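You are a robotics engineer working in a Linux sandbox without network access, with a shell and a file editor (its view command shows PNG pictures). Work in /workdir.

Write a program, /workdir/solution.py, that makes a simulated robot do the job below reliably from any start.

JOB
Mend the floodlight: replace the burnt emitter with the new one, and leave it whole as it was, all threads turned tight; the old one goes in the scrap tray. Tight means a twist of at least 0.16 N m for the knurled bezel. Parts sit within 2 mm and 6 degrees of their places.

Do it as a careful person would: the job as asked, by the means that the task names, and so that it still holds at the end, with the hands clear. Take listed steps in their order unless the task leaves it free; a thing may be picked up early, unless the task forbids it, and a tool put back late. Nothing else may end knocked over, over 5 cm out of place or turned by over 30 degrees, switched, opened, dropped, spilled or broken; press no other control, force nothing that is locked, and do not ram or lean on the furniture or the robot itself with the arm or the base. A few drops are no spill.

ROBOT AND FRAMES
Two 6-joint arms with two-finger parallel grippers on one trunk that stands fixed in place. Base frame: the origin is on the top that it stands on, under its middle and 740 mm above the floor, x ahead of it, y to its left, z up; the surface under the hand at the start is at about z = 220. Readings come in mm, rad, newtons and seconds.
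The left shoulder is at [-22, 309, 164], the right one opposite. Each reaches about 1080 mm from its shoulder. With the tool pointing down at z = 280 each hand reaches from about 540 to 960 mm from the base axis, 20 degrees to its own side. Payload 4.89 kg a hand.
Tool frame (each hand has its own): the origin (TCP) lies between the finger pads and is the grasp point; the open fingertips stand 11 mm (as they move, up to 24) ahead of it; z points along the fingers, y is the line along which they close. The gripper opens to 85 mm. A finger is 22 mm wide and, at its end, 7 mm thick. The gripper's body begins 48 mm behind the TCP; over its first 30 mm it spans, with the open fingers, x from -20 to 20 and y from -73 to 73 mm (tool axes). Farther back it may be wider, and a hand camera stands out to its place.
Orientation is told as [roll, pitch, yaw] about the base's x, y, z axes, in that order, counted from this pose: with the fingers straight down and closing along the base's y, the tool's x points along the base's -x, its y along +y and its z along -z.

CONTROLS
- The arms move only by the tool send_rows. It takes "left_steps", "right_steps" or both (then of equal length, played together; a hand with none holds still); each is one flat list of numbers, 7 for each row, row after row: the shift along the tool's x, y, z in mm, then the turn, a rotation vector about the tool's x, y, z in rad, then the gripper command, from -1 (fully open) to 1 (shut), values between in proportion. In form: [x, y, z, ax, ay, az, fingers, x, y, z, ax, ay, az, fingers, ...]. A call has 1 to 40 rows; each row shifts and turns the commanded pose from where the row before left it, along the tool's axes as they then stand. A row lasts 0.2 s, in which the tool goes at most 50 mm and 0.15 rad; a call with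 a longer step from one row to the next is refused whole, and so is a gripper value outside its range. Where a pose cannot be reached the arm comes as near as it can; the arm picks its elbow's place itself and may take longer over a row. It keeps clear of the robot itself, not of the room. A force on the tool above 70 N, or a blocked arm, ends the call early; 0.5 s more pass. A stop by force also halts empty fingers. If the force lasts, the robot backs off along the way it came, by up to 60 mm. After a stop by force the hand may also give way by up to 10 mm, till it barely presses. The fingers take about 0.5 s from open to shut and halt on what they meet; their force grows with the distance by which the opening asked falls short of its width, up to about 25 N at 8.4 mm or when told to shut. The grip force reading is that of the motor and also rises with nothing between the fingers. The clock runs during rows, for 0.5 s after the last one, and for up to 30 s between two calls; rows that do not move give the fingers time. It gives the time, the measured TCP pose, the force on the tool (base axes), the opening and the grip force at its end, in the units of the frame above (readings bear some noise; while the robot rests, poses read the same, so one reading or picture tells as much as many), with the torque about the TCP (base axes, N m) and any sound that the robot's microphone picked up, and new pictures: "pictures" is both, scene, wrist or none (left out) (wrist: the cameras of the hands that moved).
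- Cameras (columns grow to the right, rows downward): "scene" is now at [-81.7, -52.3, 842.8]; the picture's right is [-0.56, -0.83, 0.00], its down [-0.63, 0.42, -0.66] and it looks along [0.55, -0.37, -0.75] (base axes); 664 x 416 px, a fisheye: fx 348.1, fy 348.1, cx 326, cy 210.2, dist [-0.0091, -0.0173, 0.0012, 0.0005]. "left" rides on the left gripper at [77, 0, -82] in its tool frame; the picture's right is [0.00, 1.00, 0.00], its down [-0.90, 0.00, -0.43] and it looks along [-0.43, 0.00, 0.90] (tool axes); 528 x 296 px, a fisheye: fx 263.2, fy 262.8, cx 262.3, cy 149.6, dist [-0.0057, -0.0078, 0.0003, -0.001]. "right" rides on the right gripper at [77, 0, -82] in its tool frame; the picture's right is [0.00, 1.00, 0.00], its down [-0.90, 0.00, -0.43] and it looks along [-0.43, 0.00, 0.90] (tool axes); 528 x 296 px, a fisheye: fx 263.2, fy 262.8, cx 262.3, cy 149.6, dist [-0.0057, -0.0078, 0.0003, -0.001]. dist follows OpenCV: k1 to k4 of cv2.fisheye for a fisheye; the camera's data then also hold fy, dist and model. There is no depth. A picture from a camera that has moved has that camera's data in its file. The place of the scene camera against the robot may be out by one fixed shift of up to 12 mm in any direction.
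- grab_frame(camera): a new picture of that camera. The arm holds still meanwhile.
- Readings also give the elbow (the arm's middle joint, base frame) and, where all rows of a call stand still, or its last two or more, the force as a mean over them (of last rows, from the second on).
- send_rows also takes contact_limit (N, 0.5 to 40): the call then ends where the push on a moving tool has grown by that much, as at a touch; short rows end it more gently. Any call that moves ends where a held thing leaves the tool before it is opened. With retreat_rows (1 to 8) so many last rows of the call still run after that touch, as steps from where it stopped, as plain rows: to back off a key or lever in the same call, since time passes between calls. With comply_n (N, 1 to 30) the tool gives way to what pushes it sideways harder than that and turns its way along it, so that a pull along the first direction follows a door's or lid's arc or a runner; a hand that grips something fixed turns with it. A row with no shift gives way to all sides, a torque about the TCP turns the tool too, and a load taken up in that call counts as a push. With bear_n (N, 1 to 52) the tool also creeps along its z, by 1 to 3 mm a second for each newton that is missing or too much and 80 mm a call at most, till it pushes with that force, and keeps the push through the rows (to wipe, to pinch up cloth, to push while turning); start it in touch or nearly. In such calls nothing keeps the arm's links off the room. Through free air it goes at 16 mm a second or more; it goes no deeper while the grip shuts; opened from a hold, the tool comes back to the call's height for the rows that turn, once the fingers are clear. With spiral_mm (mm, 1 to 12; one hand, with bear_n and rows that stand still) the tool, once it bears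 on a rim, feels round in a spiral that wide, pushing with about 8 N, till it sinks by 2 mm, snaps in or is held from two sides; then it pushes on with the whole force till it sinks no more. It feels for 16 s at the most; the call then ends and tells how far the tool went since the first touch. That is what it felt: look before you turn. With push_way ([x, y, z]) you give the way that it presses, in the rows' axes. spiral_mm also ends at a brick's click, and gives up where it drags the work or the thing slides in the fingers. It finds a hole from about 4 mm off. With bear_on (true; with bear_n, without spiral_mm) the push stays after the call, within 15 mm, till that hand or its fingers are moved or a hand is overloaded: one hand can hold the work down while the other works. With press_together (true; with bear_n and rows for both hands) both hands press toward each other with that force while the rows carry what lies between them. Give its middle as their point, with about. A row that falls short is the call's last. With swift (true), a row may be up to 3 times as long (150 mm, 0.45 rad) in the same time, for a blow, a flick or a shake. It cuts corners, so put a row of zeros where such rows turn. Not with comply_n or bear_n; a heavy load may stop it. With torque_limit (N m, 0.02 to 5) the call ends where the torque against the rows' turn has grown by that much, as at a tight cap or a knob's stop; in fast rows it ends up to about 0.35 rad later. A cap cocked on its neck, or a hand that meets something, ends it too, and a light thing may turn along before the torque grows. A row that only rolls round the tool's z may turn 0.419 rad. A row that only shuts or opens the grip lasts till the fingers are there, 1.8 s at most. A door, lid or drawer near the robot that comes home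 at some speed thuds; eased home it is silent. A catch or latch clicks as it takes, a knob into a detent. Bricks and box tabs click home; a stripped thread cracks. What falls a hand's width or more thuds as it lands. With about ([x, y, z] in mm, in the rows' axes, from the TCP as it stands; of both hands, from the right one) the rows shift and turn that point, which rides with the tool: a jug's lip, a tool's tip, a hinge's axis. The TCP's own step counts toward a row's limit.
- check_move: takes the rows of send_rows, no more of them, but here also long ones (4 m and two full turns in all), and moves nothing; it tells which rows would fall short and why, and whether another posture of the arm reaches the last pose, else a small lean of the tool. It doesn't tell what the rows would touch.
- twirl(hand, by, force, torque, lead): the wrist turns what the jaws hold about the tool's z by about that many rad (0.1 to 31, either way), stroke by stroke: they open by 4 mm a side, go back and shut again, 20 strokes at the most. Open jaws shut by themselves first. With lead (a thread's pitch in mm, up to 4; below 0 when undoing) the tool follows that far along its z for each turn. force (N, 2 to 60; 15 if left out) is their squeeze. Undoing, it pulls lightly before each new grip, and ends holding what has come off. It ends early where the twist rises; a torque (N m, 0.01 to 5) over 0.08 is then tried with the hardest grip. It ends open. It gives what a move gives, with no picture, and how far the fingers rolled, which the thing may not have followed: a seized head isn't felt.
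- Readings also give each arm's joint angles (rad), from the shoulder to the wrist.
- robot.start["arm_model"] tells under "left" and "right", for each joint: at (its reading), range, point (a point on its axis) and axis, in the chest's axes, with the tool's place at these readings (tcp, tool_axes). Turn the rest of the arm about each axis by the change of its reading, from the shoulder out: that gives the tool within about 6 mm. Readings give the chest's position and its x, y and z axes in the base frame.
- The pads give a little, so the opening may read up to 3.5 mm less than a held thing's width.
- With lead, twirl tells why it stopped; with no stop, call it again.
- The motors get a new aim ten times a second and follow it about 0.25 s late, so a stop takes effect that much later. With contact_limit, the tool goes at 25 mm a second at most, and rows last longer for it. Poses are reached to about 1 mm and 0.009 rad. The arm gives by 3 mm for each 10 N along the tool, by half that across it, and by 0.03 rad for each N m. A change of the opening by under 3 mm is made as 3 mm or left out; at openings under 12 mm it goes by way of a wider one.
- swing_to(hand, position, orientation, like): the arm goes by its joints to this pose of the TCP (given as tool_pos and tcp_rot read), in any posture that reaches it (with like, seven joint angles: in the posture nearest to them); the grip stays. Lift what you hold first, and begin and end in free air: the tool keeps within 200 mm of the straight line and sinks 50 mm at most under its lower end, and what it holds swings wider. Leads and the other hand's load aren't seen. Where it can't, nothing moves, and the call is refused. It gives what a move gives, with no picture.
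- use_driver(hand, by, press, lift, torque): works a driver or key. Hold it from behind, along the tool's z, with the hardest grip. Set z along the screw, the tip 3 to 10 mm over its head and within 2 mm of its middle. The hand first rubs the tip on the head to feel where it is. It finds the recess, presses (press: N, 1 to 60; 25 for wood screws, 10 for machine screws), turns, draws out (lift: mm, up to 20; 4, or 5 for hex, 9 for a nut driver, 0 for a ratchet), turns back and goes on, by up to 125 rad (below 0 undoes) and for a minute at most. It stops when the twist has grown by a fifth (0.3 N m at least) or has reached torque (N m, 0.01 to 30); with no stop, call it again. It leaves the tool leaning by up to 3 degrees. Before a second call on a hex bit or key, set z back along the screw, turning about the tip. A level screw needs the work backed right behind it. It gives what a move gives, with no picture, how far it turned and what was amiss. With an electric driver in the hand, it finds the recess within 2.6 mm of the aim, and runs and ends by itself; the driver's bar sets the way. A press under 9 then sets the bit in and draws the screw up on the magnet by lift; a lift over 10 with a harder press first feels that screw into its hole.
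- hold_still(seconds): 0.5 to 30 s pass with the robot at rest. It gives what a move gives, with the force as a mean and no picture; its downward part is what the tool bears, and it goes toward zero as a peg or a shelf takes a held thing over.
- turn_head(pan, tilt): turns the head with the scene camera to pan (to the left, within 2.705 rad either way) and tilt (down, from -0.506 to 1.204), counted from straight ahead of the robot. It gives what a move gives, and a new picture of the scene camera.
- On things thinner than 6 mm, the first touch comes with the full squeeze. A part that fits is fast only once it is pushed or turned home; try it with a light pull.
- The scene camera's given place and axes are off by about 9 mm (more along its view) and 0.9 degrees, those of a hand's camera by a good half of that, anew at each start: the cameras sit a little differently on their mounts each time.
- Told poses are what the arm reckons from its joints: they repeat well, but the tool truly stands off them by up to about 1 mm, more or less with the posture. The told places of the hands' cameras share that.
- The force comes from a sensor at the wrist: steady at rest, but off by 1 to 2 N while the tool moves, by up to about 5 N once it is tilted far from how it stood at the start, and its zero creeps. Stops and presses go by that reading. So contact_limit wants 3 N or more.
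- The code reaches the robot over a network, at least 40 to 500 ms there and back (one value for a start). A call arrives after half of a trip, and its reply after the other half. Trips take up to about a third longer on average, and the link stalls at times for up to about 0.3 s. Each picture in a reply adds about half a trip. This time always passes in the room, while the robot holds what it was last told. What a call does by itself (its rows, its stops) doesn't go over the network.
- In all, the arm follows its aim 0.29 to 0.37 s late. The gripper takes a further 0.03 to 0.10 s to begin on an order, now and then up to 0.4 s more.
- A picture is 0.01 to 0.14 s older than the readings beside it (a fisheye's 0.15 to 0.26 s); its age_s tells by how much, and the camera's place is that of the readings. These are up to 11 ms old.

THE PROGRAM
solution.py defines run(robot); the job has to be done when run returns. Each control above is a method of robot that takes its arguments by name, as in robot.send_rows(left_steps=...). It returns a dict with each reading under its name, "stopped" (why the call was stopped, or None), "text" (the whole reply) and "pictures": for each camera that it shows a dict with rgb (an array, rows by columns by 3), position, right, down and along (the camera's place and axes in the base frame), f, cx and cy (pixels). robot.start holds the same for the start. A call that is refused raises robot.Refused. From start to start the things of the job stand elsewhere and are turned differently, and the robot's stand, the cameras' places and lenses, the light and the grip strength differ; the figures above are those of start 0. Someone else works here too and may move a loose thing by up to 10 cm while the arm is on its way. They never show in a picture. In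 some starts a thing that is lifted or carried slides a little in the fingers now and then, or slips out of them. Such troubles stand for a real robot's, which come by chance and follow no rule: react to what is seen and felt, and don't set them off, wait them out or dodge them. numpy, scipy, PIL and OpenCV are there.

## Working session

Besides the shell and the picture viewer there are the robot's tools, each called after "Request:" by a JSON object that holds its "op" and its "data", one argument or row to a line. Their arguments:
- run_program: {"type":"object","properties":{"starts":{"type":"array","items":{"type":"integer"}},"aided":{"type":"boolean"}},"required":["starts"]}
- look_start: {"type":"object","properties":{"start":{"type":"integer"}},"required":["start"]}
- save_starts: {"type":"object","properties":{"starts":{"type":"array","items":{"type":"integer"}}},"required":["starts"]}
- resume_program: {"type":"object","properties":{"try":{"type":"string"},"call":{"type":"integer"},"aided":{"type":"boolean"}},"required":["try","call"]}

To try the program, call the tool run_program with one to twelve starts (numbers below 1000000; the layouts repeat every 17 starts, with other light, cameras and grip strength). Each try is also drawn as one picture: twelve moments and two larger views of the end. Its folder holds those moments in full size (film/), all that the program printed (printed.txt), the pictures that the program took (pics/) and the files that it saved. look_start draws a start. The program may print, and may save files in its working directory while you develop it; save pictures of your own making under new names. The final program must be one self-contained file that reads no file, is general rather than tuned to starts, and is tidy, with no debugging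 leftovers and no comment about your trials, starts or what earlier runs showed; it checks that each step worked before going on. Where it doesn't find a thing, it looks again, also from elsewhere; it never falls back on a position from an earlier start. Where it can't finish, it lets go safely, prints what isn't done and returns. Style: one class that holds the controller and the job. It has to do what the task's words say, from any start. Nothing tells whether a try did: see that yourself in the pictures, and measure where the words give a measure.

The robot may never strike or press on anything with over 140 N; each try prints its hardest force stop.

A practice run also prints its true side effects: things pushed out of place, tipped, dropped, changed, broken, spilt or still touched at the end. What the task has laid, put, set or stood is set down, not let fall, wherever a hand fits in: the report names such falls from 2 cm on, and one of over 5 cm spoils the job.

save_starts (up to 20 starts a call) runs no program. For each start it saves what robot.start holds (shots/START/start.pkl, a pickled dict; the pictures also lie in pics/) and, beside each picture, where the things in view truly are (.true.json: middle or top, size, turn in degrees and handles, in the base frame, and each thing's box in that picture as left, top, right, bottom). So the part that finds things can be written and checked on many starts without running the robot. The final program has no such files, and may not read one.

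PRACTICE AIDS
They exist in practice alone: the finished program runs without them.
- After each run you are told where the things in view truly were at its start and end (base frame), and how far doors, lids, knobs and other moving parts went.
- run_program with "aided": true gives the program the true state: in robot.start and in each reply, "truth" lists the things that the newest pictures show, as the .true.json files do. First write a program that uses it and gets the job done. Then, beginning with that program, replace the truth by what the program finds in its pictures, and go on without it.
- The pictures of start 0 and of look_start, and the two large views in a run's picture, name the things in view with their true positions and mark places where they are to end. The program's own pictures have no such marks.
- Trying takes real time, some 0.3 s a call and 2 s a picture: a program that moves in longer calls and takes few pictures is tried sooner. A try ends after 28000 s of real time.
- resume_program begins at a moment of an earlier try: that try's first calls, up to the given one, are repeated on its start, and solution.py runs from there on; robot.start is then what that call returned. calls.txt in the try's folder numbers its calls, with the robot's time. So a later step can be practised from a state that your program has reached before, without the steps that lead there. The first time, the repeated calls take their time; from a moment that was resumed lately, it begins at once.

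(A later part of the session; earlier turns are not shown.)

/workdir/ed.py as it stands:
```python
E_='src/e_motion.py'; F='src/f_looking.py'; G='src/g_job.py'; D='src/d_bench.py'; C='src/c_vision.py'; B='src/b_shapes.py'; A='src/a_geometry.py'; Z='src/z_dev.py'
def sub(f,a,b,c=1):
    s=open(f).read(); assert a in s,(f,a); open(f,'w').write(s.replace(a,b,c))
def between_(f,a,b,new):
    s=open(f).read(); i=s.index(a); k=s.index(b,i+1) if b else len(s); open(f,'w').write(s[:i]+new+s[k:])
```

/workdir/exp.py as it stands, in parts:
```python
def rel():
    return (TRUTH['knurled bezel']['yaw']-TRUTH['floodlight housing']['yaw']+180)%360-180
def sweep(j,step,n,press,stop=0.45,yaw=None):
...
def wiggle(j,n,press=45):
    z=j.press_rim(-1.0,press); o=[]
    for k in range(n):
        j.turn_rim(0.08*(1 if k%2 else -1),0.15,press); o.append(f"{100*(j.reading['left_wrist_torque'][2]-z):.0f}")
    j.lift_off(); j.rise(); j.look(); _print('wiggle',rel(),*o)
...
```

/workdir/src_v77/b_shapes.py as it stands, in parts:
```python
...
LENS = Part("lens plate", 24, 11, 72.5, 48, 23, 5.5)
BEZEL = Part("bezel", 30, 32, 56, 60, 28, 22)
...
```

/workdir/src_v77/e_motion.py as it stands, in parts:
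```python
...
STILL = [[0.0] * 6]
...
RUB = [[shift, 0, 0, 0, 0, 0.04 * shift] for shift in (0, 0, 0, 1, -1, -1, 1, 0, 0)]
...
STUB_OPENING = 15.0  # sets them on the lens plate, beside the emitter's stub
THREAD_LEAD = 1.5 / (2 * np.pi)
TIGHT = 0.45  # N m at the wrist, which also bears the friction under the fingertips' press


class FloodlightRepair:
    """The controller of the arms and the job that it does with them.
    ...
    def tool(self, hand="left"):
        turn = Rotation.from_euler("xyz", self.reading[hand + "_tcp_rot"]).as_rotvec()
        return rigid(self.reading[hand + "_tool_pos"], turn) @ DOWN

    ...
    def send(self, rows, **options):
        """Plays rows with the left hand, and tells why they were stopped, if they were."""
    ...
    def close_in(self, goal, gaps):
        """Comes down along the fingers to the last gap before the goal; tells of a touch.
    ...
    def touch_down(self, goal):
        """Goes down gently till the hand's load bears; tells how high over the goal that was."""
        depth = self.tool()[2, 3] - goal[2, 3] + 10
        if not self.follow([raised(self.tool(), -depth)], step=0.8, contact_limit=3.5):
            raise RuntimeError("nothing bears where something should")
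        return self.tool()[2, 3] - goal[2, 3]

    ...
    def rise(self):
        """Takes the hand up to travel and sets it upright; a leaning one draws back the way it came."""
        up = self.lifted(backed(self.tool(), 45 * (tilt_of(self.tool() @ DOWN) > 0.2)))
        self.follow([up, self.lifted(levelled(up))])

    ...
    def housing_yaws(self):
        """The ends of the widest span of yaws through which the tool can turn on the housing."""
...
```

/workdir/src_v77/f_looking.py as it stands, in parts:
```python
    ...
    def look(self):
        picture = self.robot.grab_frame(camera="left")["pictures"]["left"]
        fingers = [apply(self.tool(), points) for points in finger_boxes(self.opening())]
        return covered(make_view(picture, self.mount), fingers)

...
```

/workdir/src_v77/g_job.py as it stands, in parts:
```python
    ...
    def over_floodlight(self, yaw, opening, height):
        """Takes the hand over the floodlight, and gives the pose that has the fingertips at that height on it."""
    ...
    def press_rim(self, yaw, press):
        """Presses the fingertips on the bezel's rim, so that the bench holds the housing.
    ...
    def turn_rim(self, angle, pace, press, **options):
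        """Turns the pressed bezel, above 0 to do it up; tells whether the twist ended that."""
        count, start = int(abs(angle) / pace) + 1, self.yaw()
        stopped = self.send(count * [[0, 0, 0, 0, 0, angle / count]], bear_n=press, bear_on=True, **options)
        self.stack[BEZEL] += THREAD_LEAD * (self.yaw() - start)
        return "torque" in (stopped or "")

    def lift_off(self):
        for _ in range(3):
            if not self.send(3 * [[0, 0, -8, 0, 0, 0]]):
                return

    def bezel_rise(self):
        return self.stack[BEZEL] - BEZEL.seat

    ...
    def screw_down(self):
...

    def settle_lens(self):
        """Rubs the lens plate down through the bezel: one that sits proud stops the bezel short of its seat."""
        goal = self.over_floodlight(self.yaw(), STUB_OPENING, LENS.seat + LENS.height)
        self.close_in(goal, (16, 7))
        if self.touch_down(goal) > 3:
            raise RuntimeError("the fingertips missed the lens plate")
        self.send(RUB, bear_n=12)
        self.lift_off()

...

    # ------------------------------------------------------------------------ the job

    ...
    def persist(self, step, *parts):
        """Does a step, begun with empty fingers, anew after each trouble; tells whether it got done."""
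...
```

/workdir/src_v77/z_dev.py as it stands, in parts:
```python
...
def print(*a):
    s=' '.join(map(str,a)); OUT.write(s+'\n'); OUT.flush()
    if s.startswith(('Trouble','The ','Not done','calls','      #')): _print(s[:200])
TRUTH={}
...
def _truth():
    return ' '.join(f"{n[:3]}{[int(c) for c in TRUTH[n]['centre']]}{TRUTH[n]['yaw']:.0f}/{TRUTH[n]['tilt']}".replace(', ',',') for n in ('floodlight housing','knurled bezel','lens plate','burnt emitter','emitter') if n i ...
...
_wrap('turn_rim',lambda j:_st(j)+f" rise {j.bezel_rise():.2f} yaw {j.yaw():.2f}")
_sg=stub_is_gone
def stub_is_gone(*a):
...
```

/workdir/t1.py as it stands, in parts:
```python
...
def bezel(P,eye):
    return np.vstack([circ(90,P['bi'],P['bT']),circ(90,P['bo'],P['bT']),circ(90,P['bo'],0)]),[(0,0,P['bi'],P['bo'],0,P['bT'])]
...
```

```bash
cd /workdir; cat >> exp.py <<'E'

def lensrel():
    h=TRUTH['floodlight housing']; return ' '.join(f"{n[:3]}{np.subtract(TRUTH[n]['centre'],h['centre'])[:2]}{(TRUTH[n]['yaw']-h['yaw']+180)%360-180:.0f}" for n in ('lens plate','emitter','knurled bezel'))
def backoff(j,a):
    j.press_rim(-2.0,45); j.turn_rim(-a,0.1,45); j.lift_off(); j.rise(); j.look()
def experiment(j):
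    j.rim_level=110.0; j.look(); j.stack[BEZEL]=56.0
    j.over_floodlight(-1,43,100); r0=rel(); _print(lensrel())
    for k,a in enumerate((0.3,0.8,2.0)):
        backoff(j,a); sweep(j,0.1,50,45,0.45); _print(lensrel())
        if (r0-rel())%360>45 and (r0-rel())%360<200: _print('CLEARED',k); break
E
python3 mkx.py 077_start31 75
```

```text
call 404 twist_up/press_rim/over_floodlight ['housing', 'new emitter', 'bezel', 'lens plate', 'burnt emitter'] {'new emitter': 69.5, 'lens plate': 72.5, 'bezel': np.float64(56.257082500037534)} None 42.9
```

Request:
{"op": "resume_program", "data": {
  "try": "077_start31",
  "call": 412,
  "aided": true
}}

```text
start 31: the program ran to its end; ended at 719 s after 44 calls; force stops 0; side effects: none; picture: runs/078_start31/film.png
truly, at the start (base frame, mm): floodlight housing middle [199.0, -193.0, 39.0], turned -71.0 degrees; emitter middle [168.0, -101.0, 8.0], turned -15.0 degrees; lens plate middle [199.0, -193.0, 78.0], turned -71.0 degrees; knurled bezel middle [199.0, -193.0, 72.0], turned -71.0 degrees; burnt emitter middle [199.0, -193.0, 77.0], turned -71.0 degrees; flood scrap top [268.0, -406.0, 4.0], turned -61.0 degrees; leaflet middle [467.0, -206.0, 133.0], turned -91.0 degrees; scrap tray middle [268.0, -406.0, 14.0], turned -61.0 degrees; ribbed block middle [248.0, -30.0, 8.0], turned -90.0 degrees; leaflet middle [487.0, 290.0, 133.0], turned -90.0 degrees
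truly, at the end (base frame, mm): floodlight housing middle [200.0, -195.0, 39.0], turned -79.0 degrees; emitter middle [200.0, -196.0, 76.0], turned -80.0 degrees; lens plate middle [200.0, -196.0, 77.0], turned -79.0 degrees; knurled bezel middle [200.0, -195.0, 71.0], turned -180.0 degrees; burnt emitter middle [271.0, -404.0, 12.0], turned -72.0 degrees; flood scrap top [268.0, -406.0, 4.0], turned -61.0 degrees; ribbed block middle [248.0, -30.0, 8.0], turned -90.0 degrees; ribbed block middle [138.0, -30.0, 8.0], turned -90.0 degrees; white keypad middle [28.0, -105.0, 8.0], turned -89.0 degrees; scrap tray middle [268.0, -406.0, 14.0], turned -61.0 degrees; leaflet middle [467.0, -206.0, 133.0], turned -91.0 degrees
len[0. 0.]0 emi[0. 0.]0 knu[0. 0.]-9
sweep 0.1 45 from 8.0 to -101.0 : 3 2 -2 4 3 4 2 4 4 5 5 5 1 4 5 6 11 16 41 53
flo[200,-195,39]-79/0 knu[200,-195,71]-180/0 len[200,-196,77]-79/0 bur[271,-404,12]-72/0 emi[200,-196,76]-80/0
len[ 0. -1.]0 emi[ 0. -1.]-1 knu[0. 0.]-101
CLEARED 0
```

```bash
cd /workdir; python3 mkx.py 077_start32 80
```

```text
call 421 twist_up/press_rim/over_floodlight ['housing', 'new emitter', 'bezel', 'lens plate', 'burnt emitter'] {'new emitter': 69.5, 'lens plate': 72.5, 'bezel': np.float64(56.47093279982038)} None 43.3
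```

Request:
{"op": "resume_program", "data": {
  "try": "077_start32",
  "call": 429,
  "aided": true
}}

```text
start 32: the program ran to its end; ended at 830 s after 99 calls; force stops 0; side effects: none; picture: runs/079_start32/film.png
truly, at the start (base frame, mm): floodlight housing middle [160.0, -122.0, 39.0], turned -24.0 degrees; emitter middle [142.0, 34.0, 12.0], turned -179.0 degrees; lens plate middle [160.0, -122.0, 78.0], turned -24.0 degrees; knurled bezel middle [160.0, -122.0, 72.0], turned -24.0 degrees; burnt emitter middle [160.0, -122.0, 77.0], turned -24.0 degrees; flood scrap top [225.0, -304.0, 4.0], turned -65.0 degrees; leaflet middle [477.0, -233.0, 133.0], turned -90.0 degrees; ribbed block middle [248.0, -30.0, 8.0], turned -90.0 degrees; leaflet middle [487.0, 290.0, 133.0], turned -90.0 degrees; scrap tray middle [225.0, -304.0, 14.0], turned -65.0 degrees; ribbed block middle [138.0, -21.0, 8.0], turned -57.0 degrees
truly, at the end (base frame, mm): floodlight housing middle [161.0, -124.0, 39.0], turned -31.0 degrees; emitter middle [161.0, -124.0, 77.0], turned -31.0 degrees; lens plate middle [161.0, -124.0, 78.0], turned -31.0 degrees; knurled bezel middle [161.0, -124.0, 71.0], turned -31.0 degrees; burnt emitter middle [226.0, -300.0, 12.0], turned -24.0 degrees; flood scrap top [225.0, -304.0, 4.0], turned -65.0 degrees; ribbed block middle [138.0, -21.0, 8.0], turned -57.0 degrees; ribbed block middle [248.0, -30.0, 8.0], turned -90.0 degrees; white keypad middle [28.0, -105.0, 8.0], turned -89.0 degrees; scrap tray middle [225.0, -304.0, 14.0], turned -65.0 degrees; leaflet middle [477.0, -233.0, 133.0], turned -90.0 degrees; blue balun carton middle [208.0, 290.0, 8.0], turned -86.0 degrees
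truly, parts that move: brown mailer right inner wall turns from 90 (shut) to 0 (open) degrees: 0 at the start, 0 to 0 on the way, 0 at the end; brown mailer right front ear turns from 90 (shut) to 0 (open) degrees: -0 at the start, -0 to -0 on the way, -0 at the end; brown mailer right lid wing turns from 90 (shut) to 0 (open) degrees: 0 at the start, 0 to 0 on the way, 0 at the end
len[0. 0.]-1 emi[1. 0.]-1 knu[0. 0.]14
sweep 0.1 45 from 32.0 to 4.0 : 6 -3 2 1 1 61
flo[161,-122,39]-25/0 knu[161,-122,71]-21/0 len[161,-122,78]-26/0 bur[226,-300,12]-24/0 emi[162,-122,77]-25/0
len[0. 0.]-1 emi[1. 0.]0 knu[0. 0.]4
sweep 0.1 45 from 49.0 to 4.0 : 4 4 4 5 3 2 3 4 69
flo[162,-123,39]-26/0 knu[162,-123,71]-22/0 len[162,-123,78]-27/0 bur[226,-300,12]-24/0 emi[162,-123,77]-27/0
len[0. 0.]-1 emi[0. 0.]-1 knu[0. 0.]4
sweep 0.1 45 from 118.0 to 0.0 : 5 2 3 2 3 -4 3 2 1 3 4 2 3 3 2 2 3 3 1 3 17 74
flo[161,-124,39]-31/0 knu[161,-124,71]-31/0 len[161,-124,78]-31/0 bur[226,-300,12]-24/0 emi[161,-124,77]-31/0
len[0. 0.]0 emi[0. 0.]0 knu[0. 0.]0
```

```bash
cd /workdir; python3 mkx.py 077_start34 75
```

```text
call 404 twist_up/press_rim/over_floodlight ['housing', 'new emitter', 'bezel', 'lens plate', 'burnt emitter'] {'new emitter': 69.5, 'lens plate': 72.5, 'bezel': np.float64(56.204043365517066)} None 43.2
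```

Request:
{"op": "resume_program", "data": {
  "try": "077_start34",
  "call": 411,
  "aided": true
}}

```text
start 34: the program ran to its end; ended at 716 s after 42 calls; force stops 0; side effects: none; picture: runs/080_start34/film.png
truly, at the start (base frame, mm): floodlight housing middle [126.0, -208.0, 39.0], turned -70.0 degrees; emitter middle [129.0, 37.0, 13.0], turned 113.0 degrees; lens plate middle [126.0, -208.0, 78.0], turned -70.0 degrees; knurled bezel middle [126.0, -208.0, 72.0], turned -70.0 degrees; burnt emitter middle [126.0, -208.0, 77.0], turned -70.0 degrees; flood scrap top [283.0, -393.0, 4.0], turned -82.0 degrees; leaflet middle [479.0, -165.0, 133.0], turned -90.0 degrees; ribbed block middle [248.0, -30.0, 8.0], turned -90.0 degrees; leaflet middle [487.0, 290.0, 133.0], turned -90.0 degrees; scrap tray middle [283.0, -393.0, 14.0], turned -82.0 degrees; ribbed block middle [164.0, -4.0, 8.0], turned -90.0 degrees; top tool cabinet drawer middle [251.0, -900.0, 132.0], slid to 0.0 (shut 0.0, open 375.0)
truly, at the end (base frame, mm): floodlight housing middle [124.0, -209.0, 39.0], turned -73.0 degrees; emitter middle [124.0, -209.0, 76.0], turned -73.0 degrees; lens plate middle [124.0, -209.0, 77.0], turned -74.0 degrees; knurled bezel middle [124.0, -209.0, 71.0], turned 176.0 degrees; burnt emitter middle [285.0, -393.0, 12.0], turned -70.0 degrees; flood scrap top [283.0, -393.0, 4.0], turned -82.0 degrees; white keypad middle [28.0, -105.0, 8.0], turned -89.0 degrees; ribbed block middle [164.0, -4.0, 8.0], turned -89.0 degrees; ribbed block middle [248.0, -30.0, 8.0], turned -90.0 degrees; scrap tray middle [283.0, -393.0, 14.0], turned -82.0 degrees; leaflet middle [479.0, -165.0, 133.0], turned -90.0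 degrees
truly, parts that move: top tool cabinet drawer slides from 0 (shut) to 375 (open) mm: 0 at the start, 0 to 0 on the way, 0 at the end; brown mailer right inner wall turns from 90 (shut) to 0 (open) degrees: 0 at the start, 0 to 0 on the way, 0 at the end; brown mailer right wall top turns from 90 (shut) to 0 (open) degrees: 0 at the start, 0 to 0 on the way, 0 at the end; brown mailer right outer wall turns from 90 (shut) to 0 (open) degrees: -0 at the start, -0 to -0 on the way, -0 at the end
len[ 0. -1.]0 emi[0. 0.]1 knu[0. 0.]-25
sweep 0.1 45 from -8.0 to -111.0 : 3 2 1 2 1 1 2 2 -7 3 2 2 2 3 2 8 22 51
flo[124,-209,39]-73/0 knu[124,-209,71]176/0 len[124,-209,77]-74/0 bur[285,-393,12]-70/0 emi[124,-209,76]-73/0
len[0. 0.]-1 emi[0. 0.]0 knu[0. 0.]-111
CLEARED 0
```

```bash
cd /workdir; cat >> exp.py <<'E'

def rub(j,rows,n,yaw=-1.0):
    goal=j.over_floodlight(yaw,STUB_OPENING,LENS.seat+LENS.height); j.close_in(goal,(16,7)); j.touch_down(goal); z0=j.tool()[2,3]
    j.send(rows,bear_n=n); _print('rub',n,z0,j.tool()[2,3]); j.lift_off(); j.rise(); j.look(); _print(lensrel())
CROSS=3*STILL+[[x,y,0,0,0,0] for x,y in [(1,0),(1,0),(-1,1),(-1,1),(-1,-1),(-1,-1),(1,-1),(1,-1),(1,1),(1,1),(-1,0),(-1,0)]]+2*STILL
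REM={'A':lambda j:j.settle_lens(),'B':lambda j:rub(j,CROSS,5),'C':lambda j:rub(j,10*STILL,30),'N':lambda j:None}
def experiment(j):
    j.rim_level=110.0; j.look(); j.stack[BEZEL]=56.0
    j.over_floodlight(-1,43,100); r0=rel(); _print(lensrel())
    for k in ORDER:
        backoff(j,0.5); REM[k](j); sweep(j,0.1,50,45,0.45); _print(lensrel())
        if (r0-rel())%360>45 and (r0-rel())%360<200: _print('CLEARED',k); break
ORDER='ABCB'
E
python3 mkx.py 077_start32 80
```

```text
call 421 twist_up/press_rim/over_floodlight ['housing', 'new emitter', 'bezel', 'lens plate', 'burnt emitter'] {'new emitter': 69.5, 'lens plate': 72.5, 'bezel': np.float64(56.47093279982038)} None 43.3
```

Request:
{"op": "resume_program", "data": {
  "try": "077_start32",
  "call": 429,
  "aided": true
}}

```text
start 32: the program ran to its end; ended at 771 s after 57 calls; force stops 0; side effects: none; picture: runs/081_start32/film.png
truly, at the start (base frame, mm): floodlight housing middle [160.0, -122.0, 39.0], turned -24.0 degrees; emitter middle [142.0, 34.0, 12.0], turned -179.0 degrees; lens plate middle [160.0, -122.0, 78.0], turned -24.0 degrees; knurled bezel middle [160.0, -122.0, 72.0], turned -24.0 degrees; burnt emitter middle [160.0, -122.0, 77.0], turned -24.0 degrees; flood scrap top [225.0, -304.0, 4.0], turned -65.0 degrees; leaflet middle [477.0, -233.0, 133.0], turned -90.0 degrees; ribbed block middle [248.0, -30.0, 8.0], turned -90.0 degrees; leaflet middle [487.0, 290.0, 133.0], turned -90.0 degrees; scrap tray middle [225.0, -304.0, 14.0], turned -65.0 degrees; ribbed block middle [138.0, -21.0, 8.0], turned -57.0 degrees
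truly, at the end (base frame, mm): floodlight housing middle [161.0, -122.0, 39.0], turned -26.0 degrees; emitter middle [161.0, -123.0, 76.0], turned -28.0 degrees; lens plate middle [161.0, -123.0, 77.0], turned -27.0 degrees; knurled bezel middle [161.0, -122.0, 71.0], turned -112.0 degrees; burnt emitter middle [226.0, -300.0, 12.0], turned -24.0 degrees; flood scrap top [225.0, -304.0, 4.0], turned -65.0 degrees; ribbed block middle [138.0, -21.0, 8.0], turned -57.0 degrees; ribbed block middle [248.0, -30.0, 8.0], turned -90.0 degrees; white keypad middle [28.0, -105.0, 8.0], turned -89.0 degrees; scrap tray middle [225.0, -304.0, 14.0], turned -65.0 degrees; leaflet middle [477.0, -233.0, 133.0], turned -90.0 degrees; blue balun carton middle [208.0, 290.0, 8.0], turned -86.0 degrees
len[0. 0.]-1 emi[1. 0.]-1 knu[0. 0.]14
sweep 0.1 45 from 42.0 to -86.0 : 6 3 5 3 2 4 4 2 3 3 3 3 3 4 4 3 6 4 3 8 19 43 75
flo[161,-122,39]-26/0 knu[161,-122,71]-112/0 len[161,-123,77]-27/0 bur[226,-300,12]-24/0 emi[161,-123,76]-28/0
len[ 0. -1.]-1 emi[ 0. -1.]-2 knu[0. 0.]-86
CLEARED A
```

```bash
cd /workdir; cat ed.py; cat > /tmp/e.py <<'E'
from ed import *
s=open(G).read()
a=s.index("    def settle_lens(self):"); b=s.index("    # ------------------------------------------------------------------------ the job")
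s=s[:a]+'''    def settle_lens(self, yaw):
        """Rubs the lens plate down through the bezel."""
        goal = self.over_floodlight(yaw, STUB_OPENING, LENS.seat + LENS.height)
        self.close_in(goal, (16, 7))
        if self.touch_down(goal) > 3:
            raise RuntimeError("the fingertips missed the lens plate")
        self.send(RUB, bear_n=12)
        self.lift_off()

    def twist_to(self, goal, zero, steps):
        """Turns the pressed bezel by small steps till it takes that twist, or no more; gives the twist."""
        way, firm_steps = np.sign(goal), 0
        twist = way * (self.reading["left_wrist_torque"][2] - zero)
        for _ in range(steps):
            self.turn_rim(way * (0.025 if twist > 0.1 else 0.04), 0.05, 45)
            twist = way * (self.reading["left_wrist_torque"][2] - zero)
            firm_steps += twist > 0.2
            if twist >= abs(goal) or firm_steps == 10:
                break
        return twist

    def tighten(self):
        """Does the bezel up till it also resists undoing; one that has only caught turns back freely."""
        for yaw in np.linspace(*self.housing_yaws(), 4):
            self.screw_down()
            zero = self.press_rim(np.mean(self.housing_yaws()), 45)
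            self.twist_to(TIGHT, zero, 45)
            holds = self.twist_to(-HOLDING, zero, 7) >= HOLDING
            twist = self.twist_to(TIGHT, zero, 15) if holds else 0
            if twist >= HOLDING and self.bezel_rise() < 1.2:
                self.lift_off()
                print(f"The bezel took {twist:.2f} N m.")
                return
            self.turn_rim(-0.4, 0.06, 45)
            self.lift_off()
            self.settle_lens(yaw)
        raise RuntimeError("the bezel doesn't come tight on its seat")

'''+s[b:]
open(G,'w').write(s)
sub(E_,"TIGHT = 0.45  # N m at the wrist, which also bears the friction under the fingertips' press\n",
"TIGHT = 0.45  # N m at the wrist, which also bears the friction under the fingertips' press\nHOLDING = 0.25  # N m that a tight bezel bears against undoing\n")
sub(Z,"_sg=stub_is_gone","""_tt=FloodlightRepair.twist_to
def _twist_to(j,*a):
    y=j.yaw(); r=_tt(j,*a); print(f"The twist_to {a[0]}: {r:.2f} after {y-j.yaw():.2f} rad"); return r
FloodlightRepair.twist_to=_twist_to
_sg=stub_is_gone""")
E
PYTHONPATH=. python3 /tmp/e.py; cat >> exp.py <<'E'
def experiment(j):
    j.rim_level=110.0; j.look(); j.stack[BEZEL]=56.0
    j.over_floodlight(-1,43,100); _print(lensrel())
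    _print(j.persist(j.tighten)); j.rise(); j.look(); _print(lensrel(),_truth()); wiggle(j,6)
E
python3 mkx.py 077_start32 80
```

```text
E_='src/e_motion.py'; F='src/f_looking.py'; G='src/g_job.py'; D='src/d_bench.py'; C='src/c_vision.py'; B='src/b_shapes.py'; A='src/a_geometry.py'; Z='src/z_dev.py'
def sub(f,a,b,c=1):
    s=open(f).read(); assert a in s,(f,a); open(f,'w').write(s.replace(a,b,c))
def between_(f,a,b,new):
    s=open(f).read(); i=s.index(a); k=s.index(b,i+1) if b else len(s); open(f,'w').write(s[:i]+new+s[k:])
call 421 twist_up/press_rim/over_floodlight ['housing', 'new emitter', 'bezel', 'lens plate', 'burnt emitter'] {'new emitter': 69.5, 'lens plate': 72.5, 'bezel': np.float64(56.47093279982038)} None 43.3
```

Request:
{"op": "resume_program", "data": {
  "try": "077_start32",
  "call": 429,
  "aided": true
}}

```text
start 32: the program ran to its end; ended at 770 s after 67 calls; force stops 0; side effects: none; picture: runs/082_start32/film.png
truly, at the start (base frame, mm): floodlight housing middle [160.0, -122.0, 39.0], turned -24.0 degrees; emitter middle [142.0, 34.0, 12.0], turned -179.0 degrees; lens plate middle [160.0, -122.0, 78.0], turned -24.0 degrees; knurled bezel middle [160.0, -122.0, 72.0], turned -24.0 degrees; burnt emitter middle [160.0, -122.0, 77.0], turned -24.0 degrees; flood scrap top [225.0, -304.0, 4.0], turned -65.0 degrees; leaflet middle [477.0, -233.0, 133.0], turned -90.0 degrees; ribbed block middle [248.0, -30.0, 8.0], turned -90.0 degrees; leaflet middle [487.0, 290.0, 133.0], turned -90.0 degrees; scrap tray middle [225.0, -304.0, 14.0], turned -65.0 degrees; ribbed block middle [138.0, -21.0, 8.0], turned -57.0 degrees
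truly, at the end (base frame, mm): floodlight housing middle [163.0, -123.0, 39.0], turned -27.0 degrees; emitter middle [163.0, -123.0, 77.0], turned -27.0 degrees; lens plate middle [163.0, -123.0, 78.0], turned -27.0 degrees; knurled bezel middle [163.0, -123.0, 72.0], turned -15.0 degrees; burnt emitter middle [226.0, -300.0, 12.0], turned -24.0 degrees; flood scrap top [225.0, -304.0, 4.0], turned -65.0 degrees; ribbed block middle [138.0, -21.0, 8.0], turned -57.0 degrees; ribbed block middle [248.0, -30.0, 8.0], turned -90.0 degrees; white keypad middle [28.0, -105.0, 8.0], turned -89.0 degrees; scrap tray middle [225.0, -304.0, 14.0], turned -65.0 degrees; leaflet middle [477.0, -233.0, 133.0], turned -90.0 degrees; blue balun carton middle [208.0, 290.0, 8.0], turned -86.0 degrees
len[0. 0.]-1 emi[1. 0.]-1 knu[0. 0.]14
The twist_to 0.45: 0.53 after 0.03 rad
The twist_to -0.25: 0.30 after -0.04 rad
The twist_to 0.45: 0.55 after 0.11 rad
The bezel took 0.55 N m.
True
len[1. 0.]0 emi[1. 0.]0 knu[0. 0.]12 flo[162,-122,39]-27/0 knu[162,-122,72]-15/0 len[163,-122,78]-27/0 bur[226,-300,12]-24/0 emi[163,-122,77]-27/0
wiggle 12.0 -4 4 -8 3 -16 4
```

```bash
cd /workdir; python3 mkx.py 077_start34 75
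```

```text
call 404 twist_up/press_rim/over_floodlight ['housing', 'new emitter', 'bezel', 'lens plate', 'burnt emitter'] {'new emitter': 69.5, 'lens plate': 72.5, 'bezel': np.float64(56.204043365517066)} None 43.2
```

Request:
{"op": "resume_program", "data": {
  "try": "077_start34",
  "call": 411,
  "aided": true
}}

```text
start 34: the program ran to its end; ended at 793 s after 107 calls; force stops 0; side effects: none; picture: runs/083_start34/film.png
truly, at the start (base frame, mm): floodlight housing middle [126.0, -208.0, 39.0], turned -70.0 degrees; emitter middle [129.0, 37.0, 13.0], turned 113.0 degrees; lens plate middle [126.0, -208.0, 78.0], turned -70.0 degrees; knurled bezel middle [126.0, -208.0, 72.0], turned -70.0 degrees; burnt emitter middle [126.0, -208.0, 77.0], turned -70.0 degrees; flood scrap top [283.0, -393.0, 4.0], turned -82.0 degrees; leaflet middle [479.0, -165.0, 133.0], turned -90.0 degrees; ribbed block middle [248.0, -30.0, 8.0], turned -90.0 degrees; leaflet middle [487.0, 290.0, 133.0], turned -90.0 degrees; scrap tray middle [283.0, -393.0, 14.0], turned -82.0 degrees; ribbed block middle [164.0, -4.0, 8.0], turned -90.0 degrees; top tool cabinet drawer middle [251.0, -900.0, 132.0], slid to 0.0 (shut 0.0, open 375.0)
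truly, at the end (base frame, mm): floodlight housing middle [126.0, -210.0, 39.0], turned -77.0 degrees; emitter middle [126.0, -210.0, 76.0], turned -76.0 degrees; lens plate middle [126.0, -211.0, 77.0], turned -76.0 degrees; knurled bezel middle [126.0, -210.0, 71.0], turned 174.0 degrees; burnt emitter middle [285.0, -393.0, 12.0], turned -70.0 degrees; flood scrap top [283.0, -393.0, 4.0], turned -82.0 degrees; white keypad middle [28.0, -105.0, 8.0], turned -89.0 degrees; ribbed block middle [164.0, -4.0, 8.0], turned -89.0 degrees; ribbed block middle [248.0, -30.0, 8.0], turned -90.0 degrees; scrap tray middle [283.0, -393.0, 14.0], turned -82.0 degrees; leaflet middle [479.0, -165.0, 133.0], turned -90.0 degrees
truly, parts that move: top tool cabinet drawer slides from 0 (shut) to 375 (open) mm: 0 at the start, 0 to 0 on the way, 0 at the end
len[ 0. -1.]0 emi[0. 0.]1 knu[0. 0.]-25
The twist_to 0.45: 0.48 after 0.03 rad
The twist_to -0.25: 0.07 after -0.26 rad
The twist_to 0.45: 0.50 after 0.07 rad
The twist_to -0.25: 0.44 after -0.01 rad
The twist_to 0.45: 0.51 after 0.01 rad
The bezel took 0.51 N m.
True
len[0. 0.]1 emi[0. 1.]1 knu[0. 0.]-110 flo[125,-210,39]-77/0 knu[125,-210,71]173/0 len[125,-210,77]-76/0 bur[285,-393,12]-70/0 emi[125,-209,76]-76/0
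wiggle -109.0 -28 46 -29 45 -30 46
```

```bash
cd /workdir; cat >> exp.py <<'E'
def cycles(j,n=3):
    for c in range(n):
        z=j.press_rim(-1.25,45); o=[]
        for k in range(40):
            j.turn_rim(0.025,0.05,45); t=j.reading['left_wrist_torque'][2]-z; o.append(f"{100*t:.0f}")
            if t>0.45: break
        o.append('|')
        for k in range(10):
            j.turn_rim(-0.025,0.05,45); t=j.reading['left_wrist_torque'][2]-z; o.append(f"{100*t:.0f}")
        j.lift_off(); _print(rel(),*o)
def experiment(j):
    j.rim_level=110.0; j.look(); j.stack[BEZEL]=56.0
    j.over_floodlight(-1,43,100); _print(lensrel()); cycles(j,5)
    j.settle_lens(-1); cycles(j,1); j.screw_down(); cycles(j,4)
E
python3 mkx.py 077_start32 80
```

```text
call 421 twist_up/press_rim/over_floodlight ['housing', 'new emitter', 'bezel', 'lens plate', 'burnt emitter'] {'new emitter': 69.5, 'lens plate': 72.5, 'bezel': np.float64(56.47093279982038)} None 43.3
```

Request:
{"op": "resume_program", "data": {
  "try": "077_start32",
  "call": 429,
  "aided": true
}}

```text
start 32: the program ran to its end; ended at 1060 s after 350 calls; force stops 0; side effects: none; picture: runs/084_start32/film.png
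truly, at the start (base frame, mm): floodlight housing middle [160.0, -122.0, 39.0], turned -24.0 degrees; emitter middle [142.0, 34.0, 12.0], turned -179.0 degrees; lens plate middle [160.0, -122.0, 78.0], turned -24.0 degrees; knurled bezel middle [160.0, -122.0, 72.0], turned -24.0 degrees; burnt emitter middle [160.0, -122.0, 77.0], turned -24.0 degrees; flood scrap top [225.0, -304.0, 4.0], turned -65.0 degrees; leaflet middle [477.0, -233.0, 133.0], turned -90.0 degrees; ribbed block middle [248.0, -30.0, 8.0], turned -90.0 degrees; leaflet middle [487.0, 290.0, 133.0], turned -90.0 degrees; scrap tray middle [225.0, -304.0, 14.0], turned -65.0 degrees; ribbed block middle [138.0, -21.0, 8.0], turned -57.0 degrees
truly, at the end (base frame, mm): floodlight housing middle [169.0, -138.0, 39.0], turned -29.0 degrees; emitter middle [169.0, -138.0, 77.0], turned -30.0 degrees; lens plate middle [169.0, -138.0, 77.0], turned -30.0 degrees; knurled bezel middle [169.0, -138.0, 71.0], turned -102.0 degrees; burnt emitter middle [226.0, -300.0, 12.0], turned -24.0 degrees; flood scrap top [225.0, -304.0, 4.0], turned -65.0 degrees; ribbed block middle [138.0, -21.0, 8.0], turned -57.0 degrees; ribbed block middle [248.0, -30.0, 8.0], turned -90.0 degrees; white keypad middle [28.0, -105.0, 8.0], turned -89.0 degrees; scrap tray middle [225.0, -304.0, 14.0], turned -65.0 degrees; leaflet middle [477.0, -233.0, 133.0], turned -90.0 degrees; blue balun carton middle [208.0, 290.0, 8.0], turned -86.0 degrees
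len[0. 0.]-1 emi[1. 0.]-1 knu[0. 0.]14
14.0 46 | -25 -23 -29 -7 -2 -19 -31 -28 -18 -23
28.0 21 17 21 27 3 2 1 7 28 3 4 0 36 62 | 1 -7 -7 -10 -12 -8 -2 -7 -9 -25
23.0 27 -2 4 5 31 4 4 5 43 59 | 2 -5 -3 -4 -29 -3 -4 -6 -3 -29
23.0 28 3 2 -2 27 3 4 4 54 | -19 -5 -3 1 -30 -6 -8 -4 -11 -27
23.0 23 -4 -3 0 22 29 0 3 2 39 61 | -1 -8 -8 -10 -26 -29 1 -7 -6 -31
23.0 3 3 3 4 4 3 0 0 3 3 0 3 2 -2 1 4 2 2 2 3 3 4 -1 -3 2 5 1 -2 3 1 0 1 -2 1 2 2 -1 -2 1 3 | -8 -8 -8 -4 -7 -9 -12 -3 -9 -8
-77.0 10 16 24 27 35 39 50 | -35 -46 -36 -27 -25 -17 -16 -13 -9 -7
-72.0 8 9 9 16 18 25 19 26 23 51 | -20 -23 -34 -28 -21 -18 -16 -11 -12 -6
-72.0 5 7 8 10 14 16 29 33 42 45 24 43 58 | -28 -62 -51 -39 -30 -28 -20 -16 -15 -11
-74.0 9 13 17 18 26 31 35 41 47 | -23 -46 -40 -30 -24 -19 -16 -12 -12 -10
```

```bash
cd /workdir; cat > /tmp/e.py <<'E'
from ed import *
between_(G,"    def twist_to(self","    # ------------------------------------------------------------------------ the job",'''    def nudge(self, way, zero):
        """Turns the pressed bezel by a small step, way 1 to do it up or -1 to undo it; gives the twist."""
        self.turn_rim(0.025 * way, 0.05, 45)
        return way * (self.reading["left_wrist_torque"][2] - zero)

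    def twist_up(self, zero):
        """Does the pressed bezel up till it is firm or gives no more, and gives the twists on the way."""
        twists = [self.nudge(1, zero)]
        while twists[-1] < FIRM and len(twists) < 20 and sum(twist > 0.3 for twist in twists) < 7:
            twists.append(self.nudge(1, zero))
        return twists

    def stays_tight(self, zero):
        """Whether the bezel resists all through a small turn back and up again.

        One that has only caught short of its seat doesn't. Each first step only takes up the slack.
        """
        back = [self.nudge(-1, zero) for _ in range(4)]
        return min(back[1:]) >= TIGHT and min(self.twist_up(zero)[1:], default=FIRM) >= TIGHT

    def tighten(self):
        for yaw in np.linspace(*self.housing_yaws(), 4):
            self.screw_down()
            zero = self.press_rim(np.mean(self.housing_yaws()), 45)
            if self.twist_up(zero)[-1] > 0.3 and self.stays_tight(zero) and self.stays_tight(zero):
                print(f"The bezel took {self.reading['left_wrist_torque'][2] - zero:.2f} N m.")
                self.lift_off()
                return
            self.turn_rim(-0.4, 0.06, 45)
            self.lift_off()
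            self.settle_lens(yaw)
        raise RuntimeError("the bezel doesn't come tight on its seat")

''')
between_(E_,"TIGHT = 0.45","\n\nclass ","TIGHT = 0.17  # N m\nFIRM = 0.45  # N m, to which the bezel is done up: about all that the bench's friction holds\n")
between_(Z,"_tt=FloodlightRepair.twist_to","_sg=stub_is_gone","""_nd=FloodlightRepair.nudge; _lo=FloodlightRepair.lift_off; TW=[]
def _nudge(j,way,z):
    r=_nd(j,way,z); TW.append(f"{'b' if way<0 else ''}{100*r:.0f}"); return r
def _lift(j):
    if TW: print('The twists',*TW,f"rise {j.bezel_rise():.2f}"); TW.clear()
    _lo(j)
FloodlightRepair.nudge=_nudge; FloodlightRepair.lift_off=_lift
""")
E
PYTHONPATH=. python3 /tmp/e.py; cat >> exp.py <<'E'
def experiment(j):
    j.rim_level=110.0; j.look(); j.stack[BEZEL]=56.0
    j.over_floodlight(-1,43,100); _print(lensrel())
    _print(j.persist(j.tighten)); j.rise(); j.look(); _print(lensrel(),_truth()); wiggle(j,6)
E
python3 mkx.py 077_start32 80
```

```text
call 421 twist_up/press_rim/over_floodlight ['housing', 'new emitter', 'bezel', 'lens plate', 'burnt emitter'] {'new emitter': 69.5, 'lens plate': 72.5, 'bezel': np.float64(56.47093279982038)} None 43.3
```

Request:
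{"op": "resume_program", "data": {
  "try": "077_start32",
  "call": 429,
  "aided": true
}}

```text
start 32: the program ran to its end; ended at 779 s after 77 calls; force stops 0; side effects: none; picture: runs/085_start32/film.png
truly, at the start (base frame, mm): floodlight housing middle [160.0, -122.0, 39.0], turned -24.0 degrees; emitter middle [142.0, 34.0, 12.0], turned -179.0 degrees; lens plate middle [160.0, -122.0, 78.0], turned -24.0 degrees; knurled bezel middle [160.0, -122.0, 72.0], turned -24.0 degrees; burnt emitter middle [160.0, -122.0, 77.0], turned -24.0 degrees; flood scrap top [225.0, -304.0, 4.0], turned -65.0 degrees; leaflet middle [477.0, -233.0, 133.0], turned -90.0 degrees; ribbed block middle [248.0, -30.0, 8.0], turned -90.0 degrees; leaflet middle [487.0, 290.0, 133.0], turned -90.0 degrees; scrap tray middle [225.0, -304.0, 14.0], turned -65.0 degrees; ribbed block middle [138.0, -21.0, 8.0], turned -57.0 degrees
truly, at the end (base frame, mm): floodlight housing middle [162.0, -124.0, 39.0], turned -30.0 degrees; emitter middle [163.0, -124.0, 77.0], turned -30.0 degrees; lens plate middle [162.0, -124.0, 78.0], turned -30.0 degrees; knurled bezel middle [162.0, -124.0, 72.0], turned -15.0 degrees; burnt emitter middle [226.0, -300.0, 12.0], turned -24.0 degrees; flood scrap top [225.0, -304.0, 4.0], turned -65.0 degrees; ribbed block middle [138.0, -21.0, 8.0], turned -57.0 degrees; ribbed block middle [248.0, -30.0, 8.0], turned -90.0 degrees; white keypad middle [28.0, -105.0, 8.0], turned -89.0 degrees; scrap tray middle [225.0, -304.0, 14.0], turned -65.0 degrees; leaflet middle [477.0, -233.0, 133.0], turned -90.0 degrees; blue balun carton middle [208.0, 290.0, 8.0], turned -86.0 degrees
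len[0. 0.]-1 emi[1. 0.]-1 knu[0. 0.]14
The bezel took 0.49 N m.
The twists 50 b23 b21 b29 b32 23 30 29 59 b23 b32 b27 b29 29 29 29 49 rise -1.40
True
len[0. 0.]0 emi[0. 0.]0 knu[0. 0.]15 flo[162,-123,39]-30/0 knu[162,-123,72]-15/0 len[162,-123,78]-30/0 bur[226,-300,12]-24/0 emi[162,-123,77]-30/0
wiggle 15.0 -34 28 -33 29 -31 27
```

```bash
cd /workdir; python3 mkx.py 077_start31 75
```

```text
call 404 twist_up/press_rim/over_floodlight ['housing', 'new emitter', 'bezel', 'lens plate', 'burnt emitter'] {'new emitter': 69.5, 'lens plate': 72.5, 'bezel': np.float64(56.257082500037534)} None 42.9
```

Request:
{"op": "resume_program", "data": {
  "try": "077_start31",
  "call": 412,
  "aided": true
}}

```text
start 31: the program ran to its end; ended at 807 s after 122 calls; force stops 0; side effects: none; picture: runs/086_start31/film.png
truly, at the start (base frame, mm): floodlight housing middle [199.0, -193.0, 39.0], turned -71.0 degrees; emitter middle [168.0, -101.0, 8.0], turned -15.0 degrees; lens plate middle [199.0, -193.0, 78.0], turned -71.0 degrees; knurled bezel middle [199.0, -193.0, 72.0], turned -71.0 degrees; burnt emitter middle [199.0, -193.0, 77.0], turned -71.0 degrees; flood scrap top [268.0, -406.0, 4.0], turned -61.0 degrees; leaflet middle [467.0, -206.0, 133.0], turned -91.0 degrees; scrap tray middle [268.0, -406.0, 14.0], turned -61.0 degrees; ribbed block middle [248.0, -30.0, 8.0], turned -90.0 degrees; leaflet middle [487.0, 290.0, 133.0], turned -90.0 degrees
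truly, at the end (base frame, mm): floodlight housing middle [201.0, -197.0, 39.0], turned -80.0 degrees; emitter middle [201.0, -198.0, 76.0], turned -81.0 degrees; lens plate middle [202.0, -198.0, 77.0], turned -81.0 degrees; knurled bezel middle [201.0, -197.0, 71.0], turned 177.0 degrees; burnt emitter middle [271.0, -404.0, 12.0], turned -72.0 degrees; flood scrap top [268.0, -406.0, 4.0], turned -61.0 degrees; ribbed block middle [248.0, -30.0, 8.0], turned -90.0 degrees; ribbed block middle [138.0, -30.0, 8.0], turned -90.0 degrees; white keypad middle [28.0, -105.0, 8.0], turned -89.0 degrees; scrap tray middle [268.0, -406.0, 14.0], turned -61.0 degrees; leaflet middle [467.0, -206.0, 133.0], turned -91.0 degrees
len[0. 0.]0 emi[0. 0.]0 knu[0. 0.]-9
The twists 42 47 b18 b5 b3 b6 rise -0.59
The bezel took 0.47 N m.
The twists 24 27 33 38 43 48 b27 b44 b36 b29 28 30 40 52 b29 b47 b38 b29 22 32 40 47 rise -0.73
True
len[1. 0.]-1 emi[ 0. -1.]-1 knu[0. 0.]-101 flo[201,-196,39]-80/0 knu[201,-196,71]179/0 len[202,-196,77]-81/0 bur[271,-404,12]-72/0 emi[201,-197,76]-81/0
wiggle -103.0 -37 53 -45 57 -52 63
```

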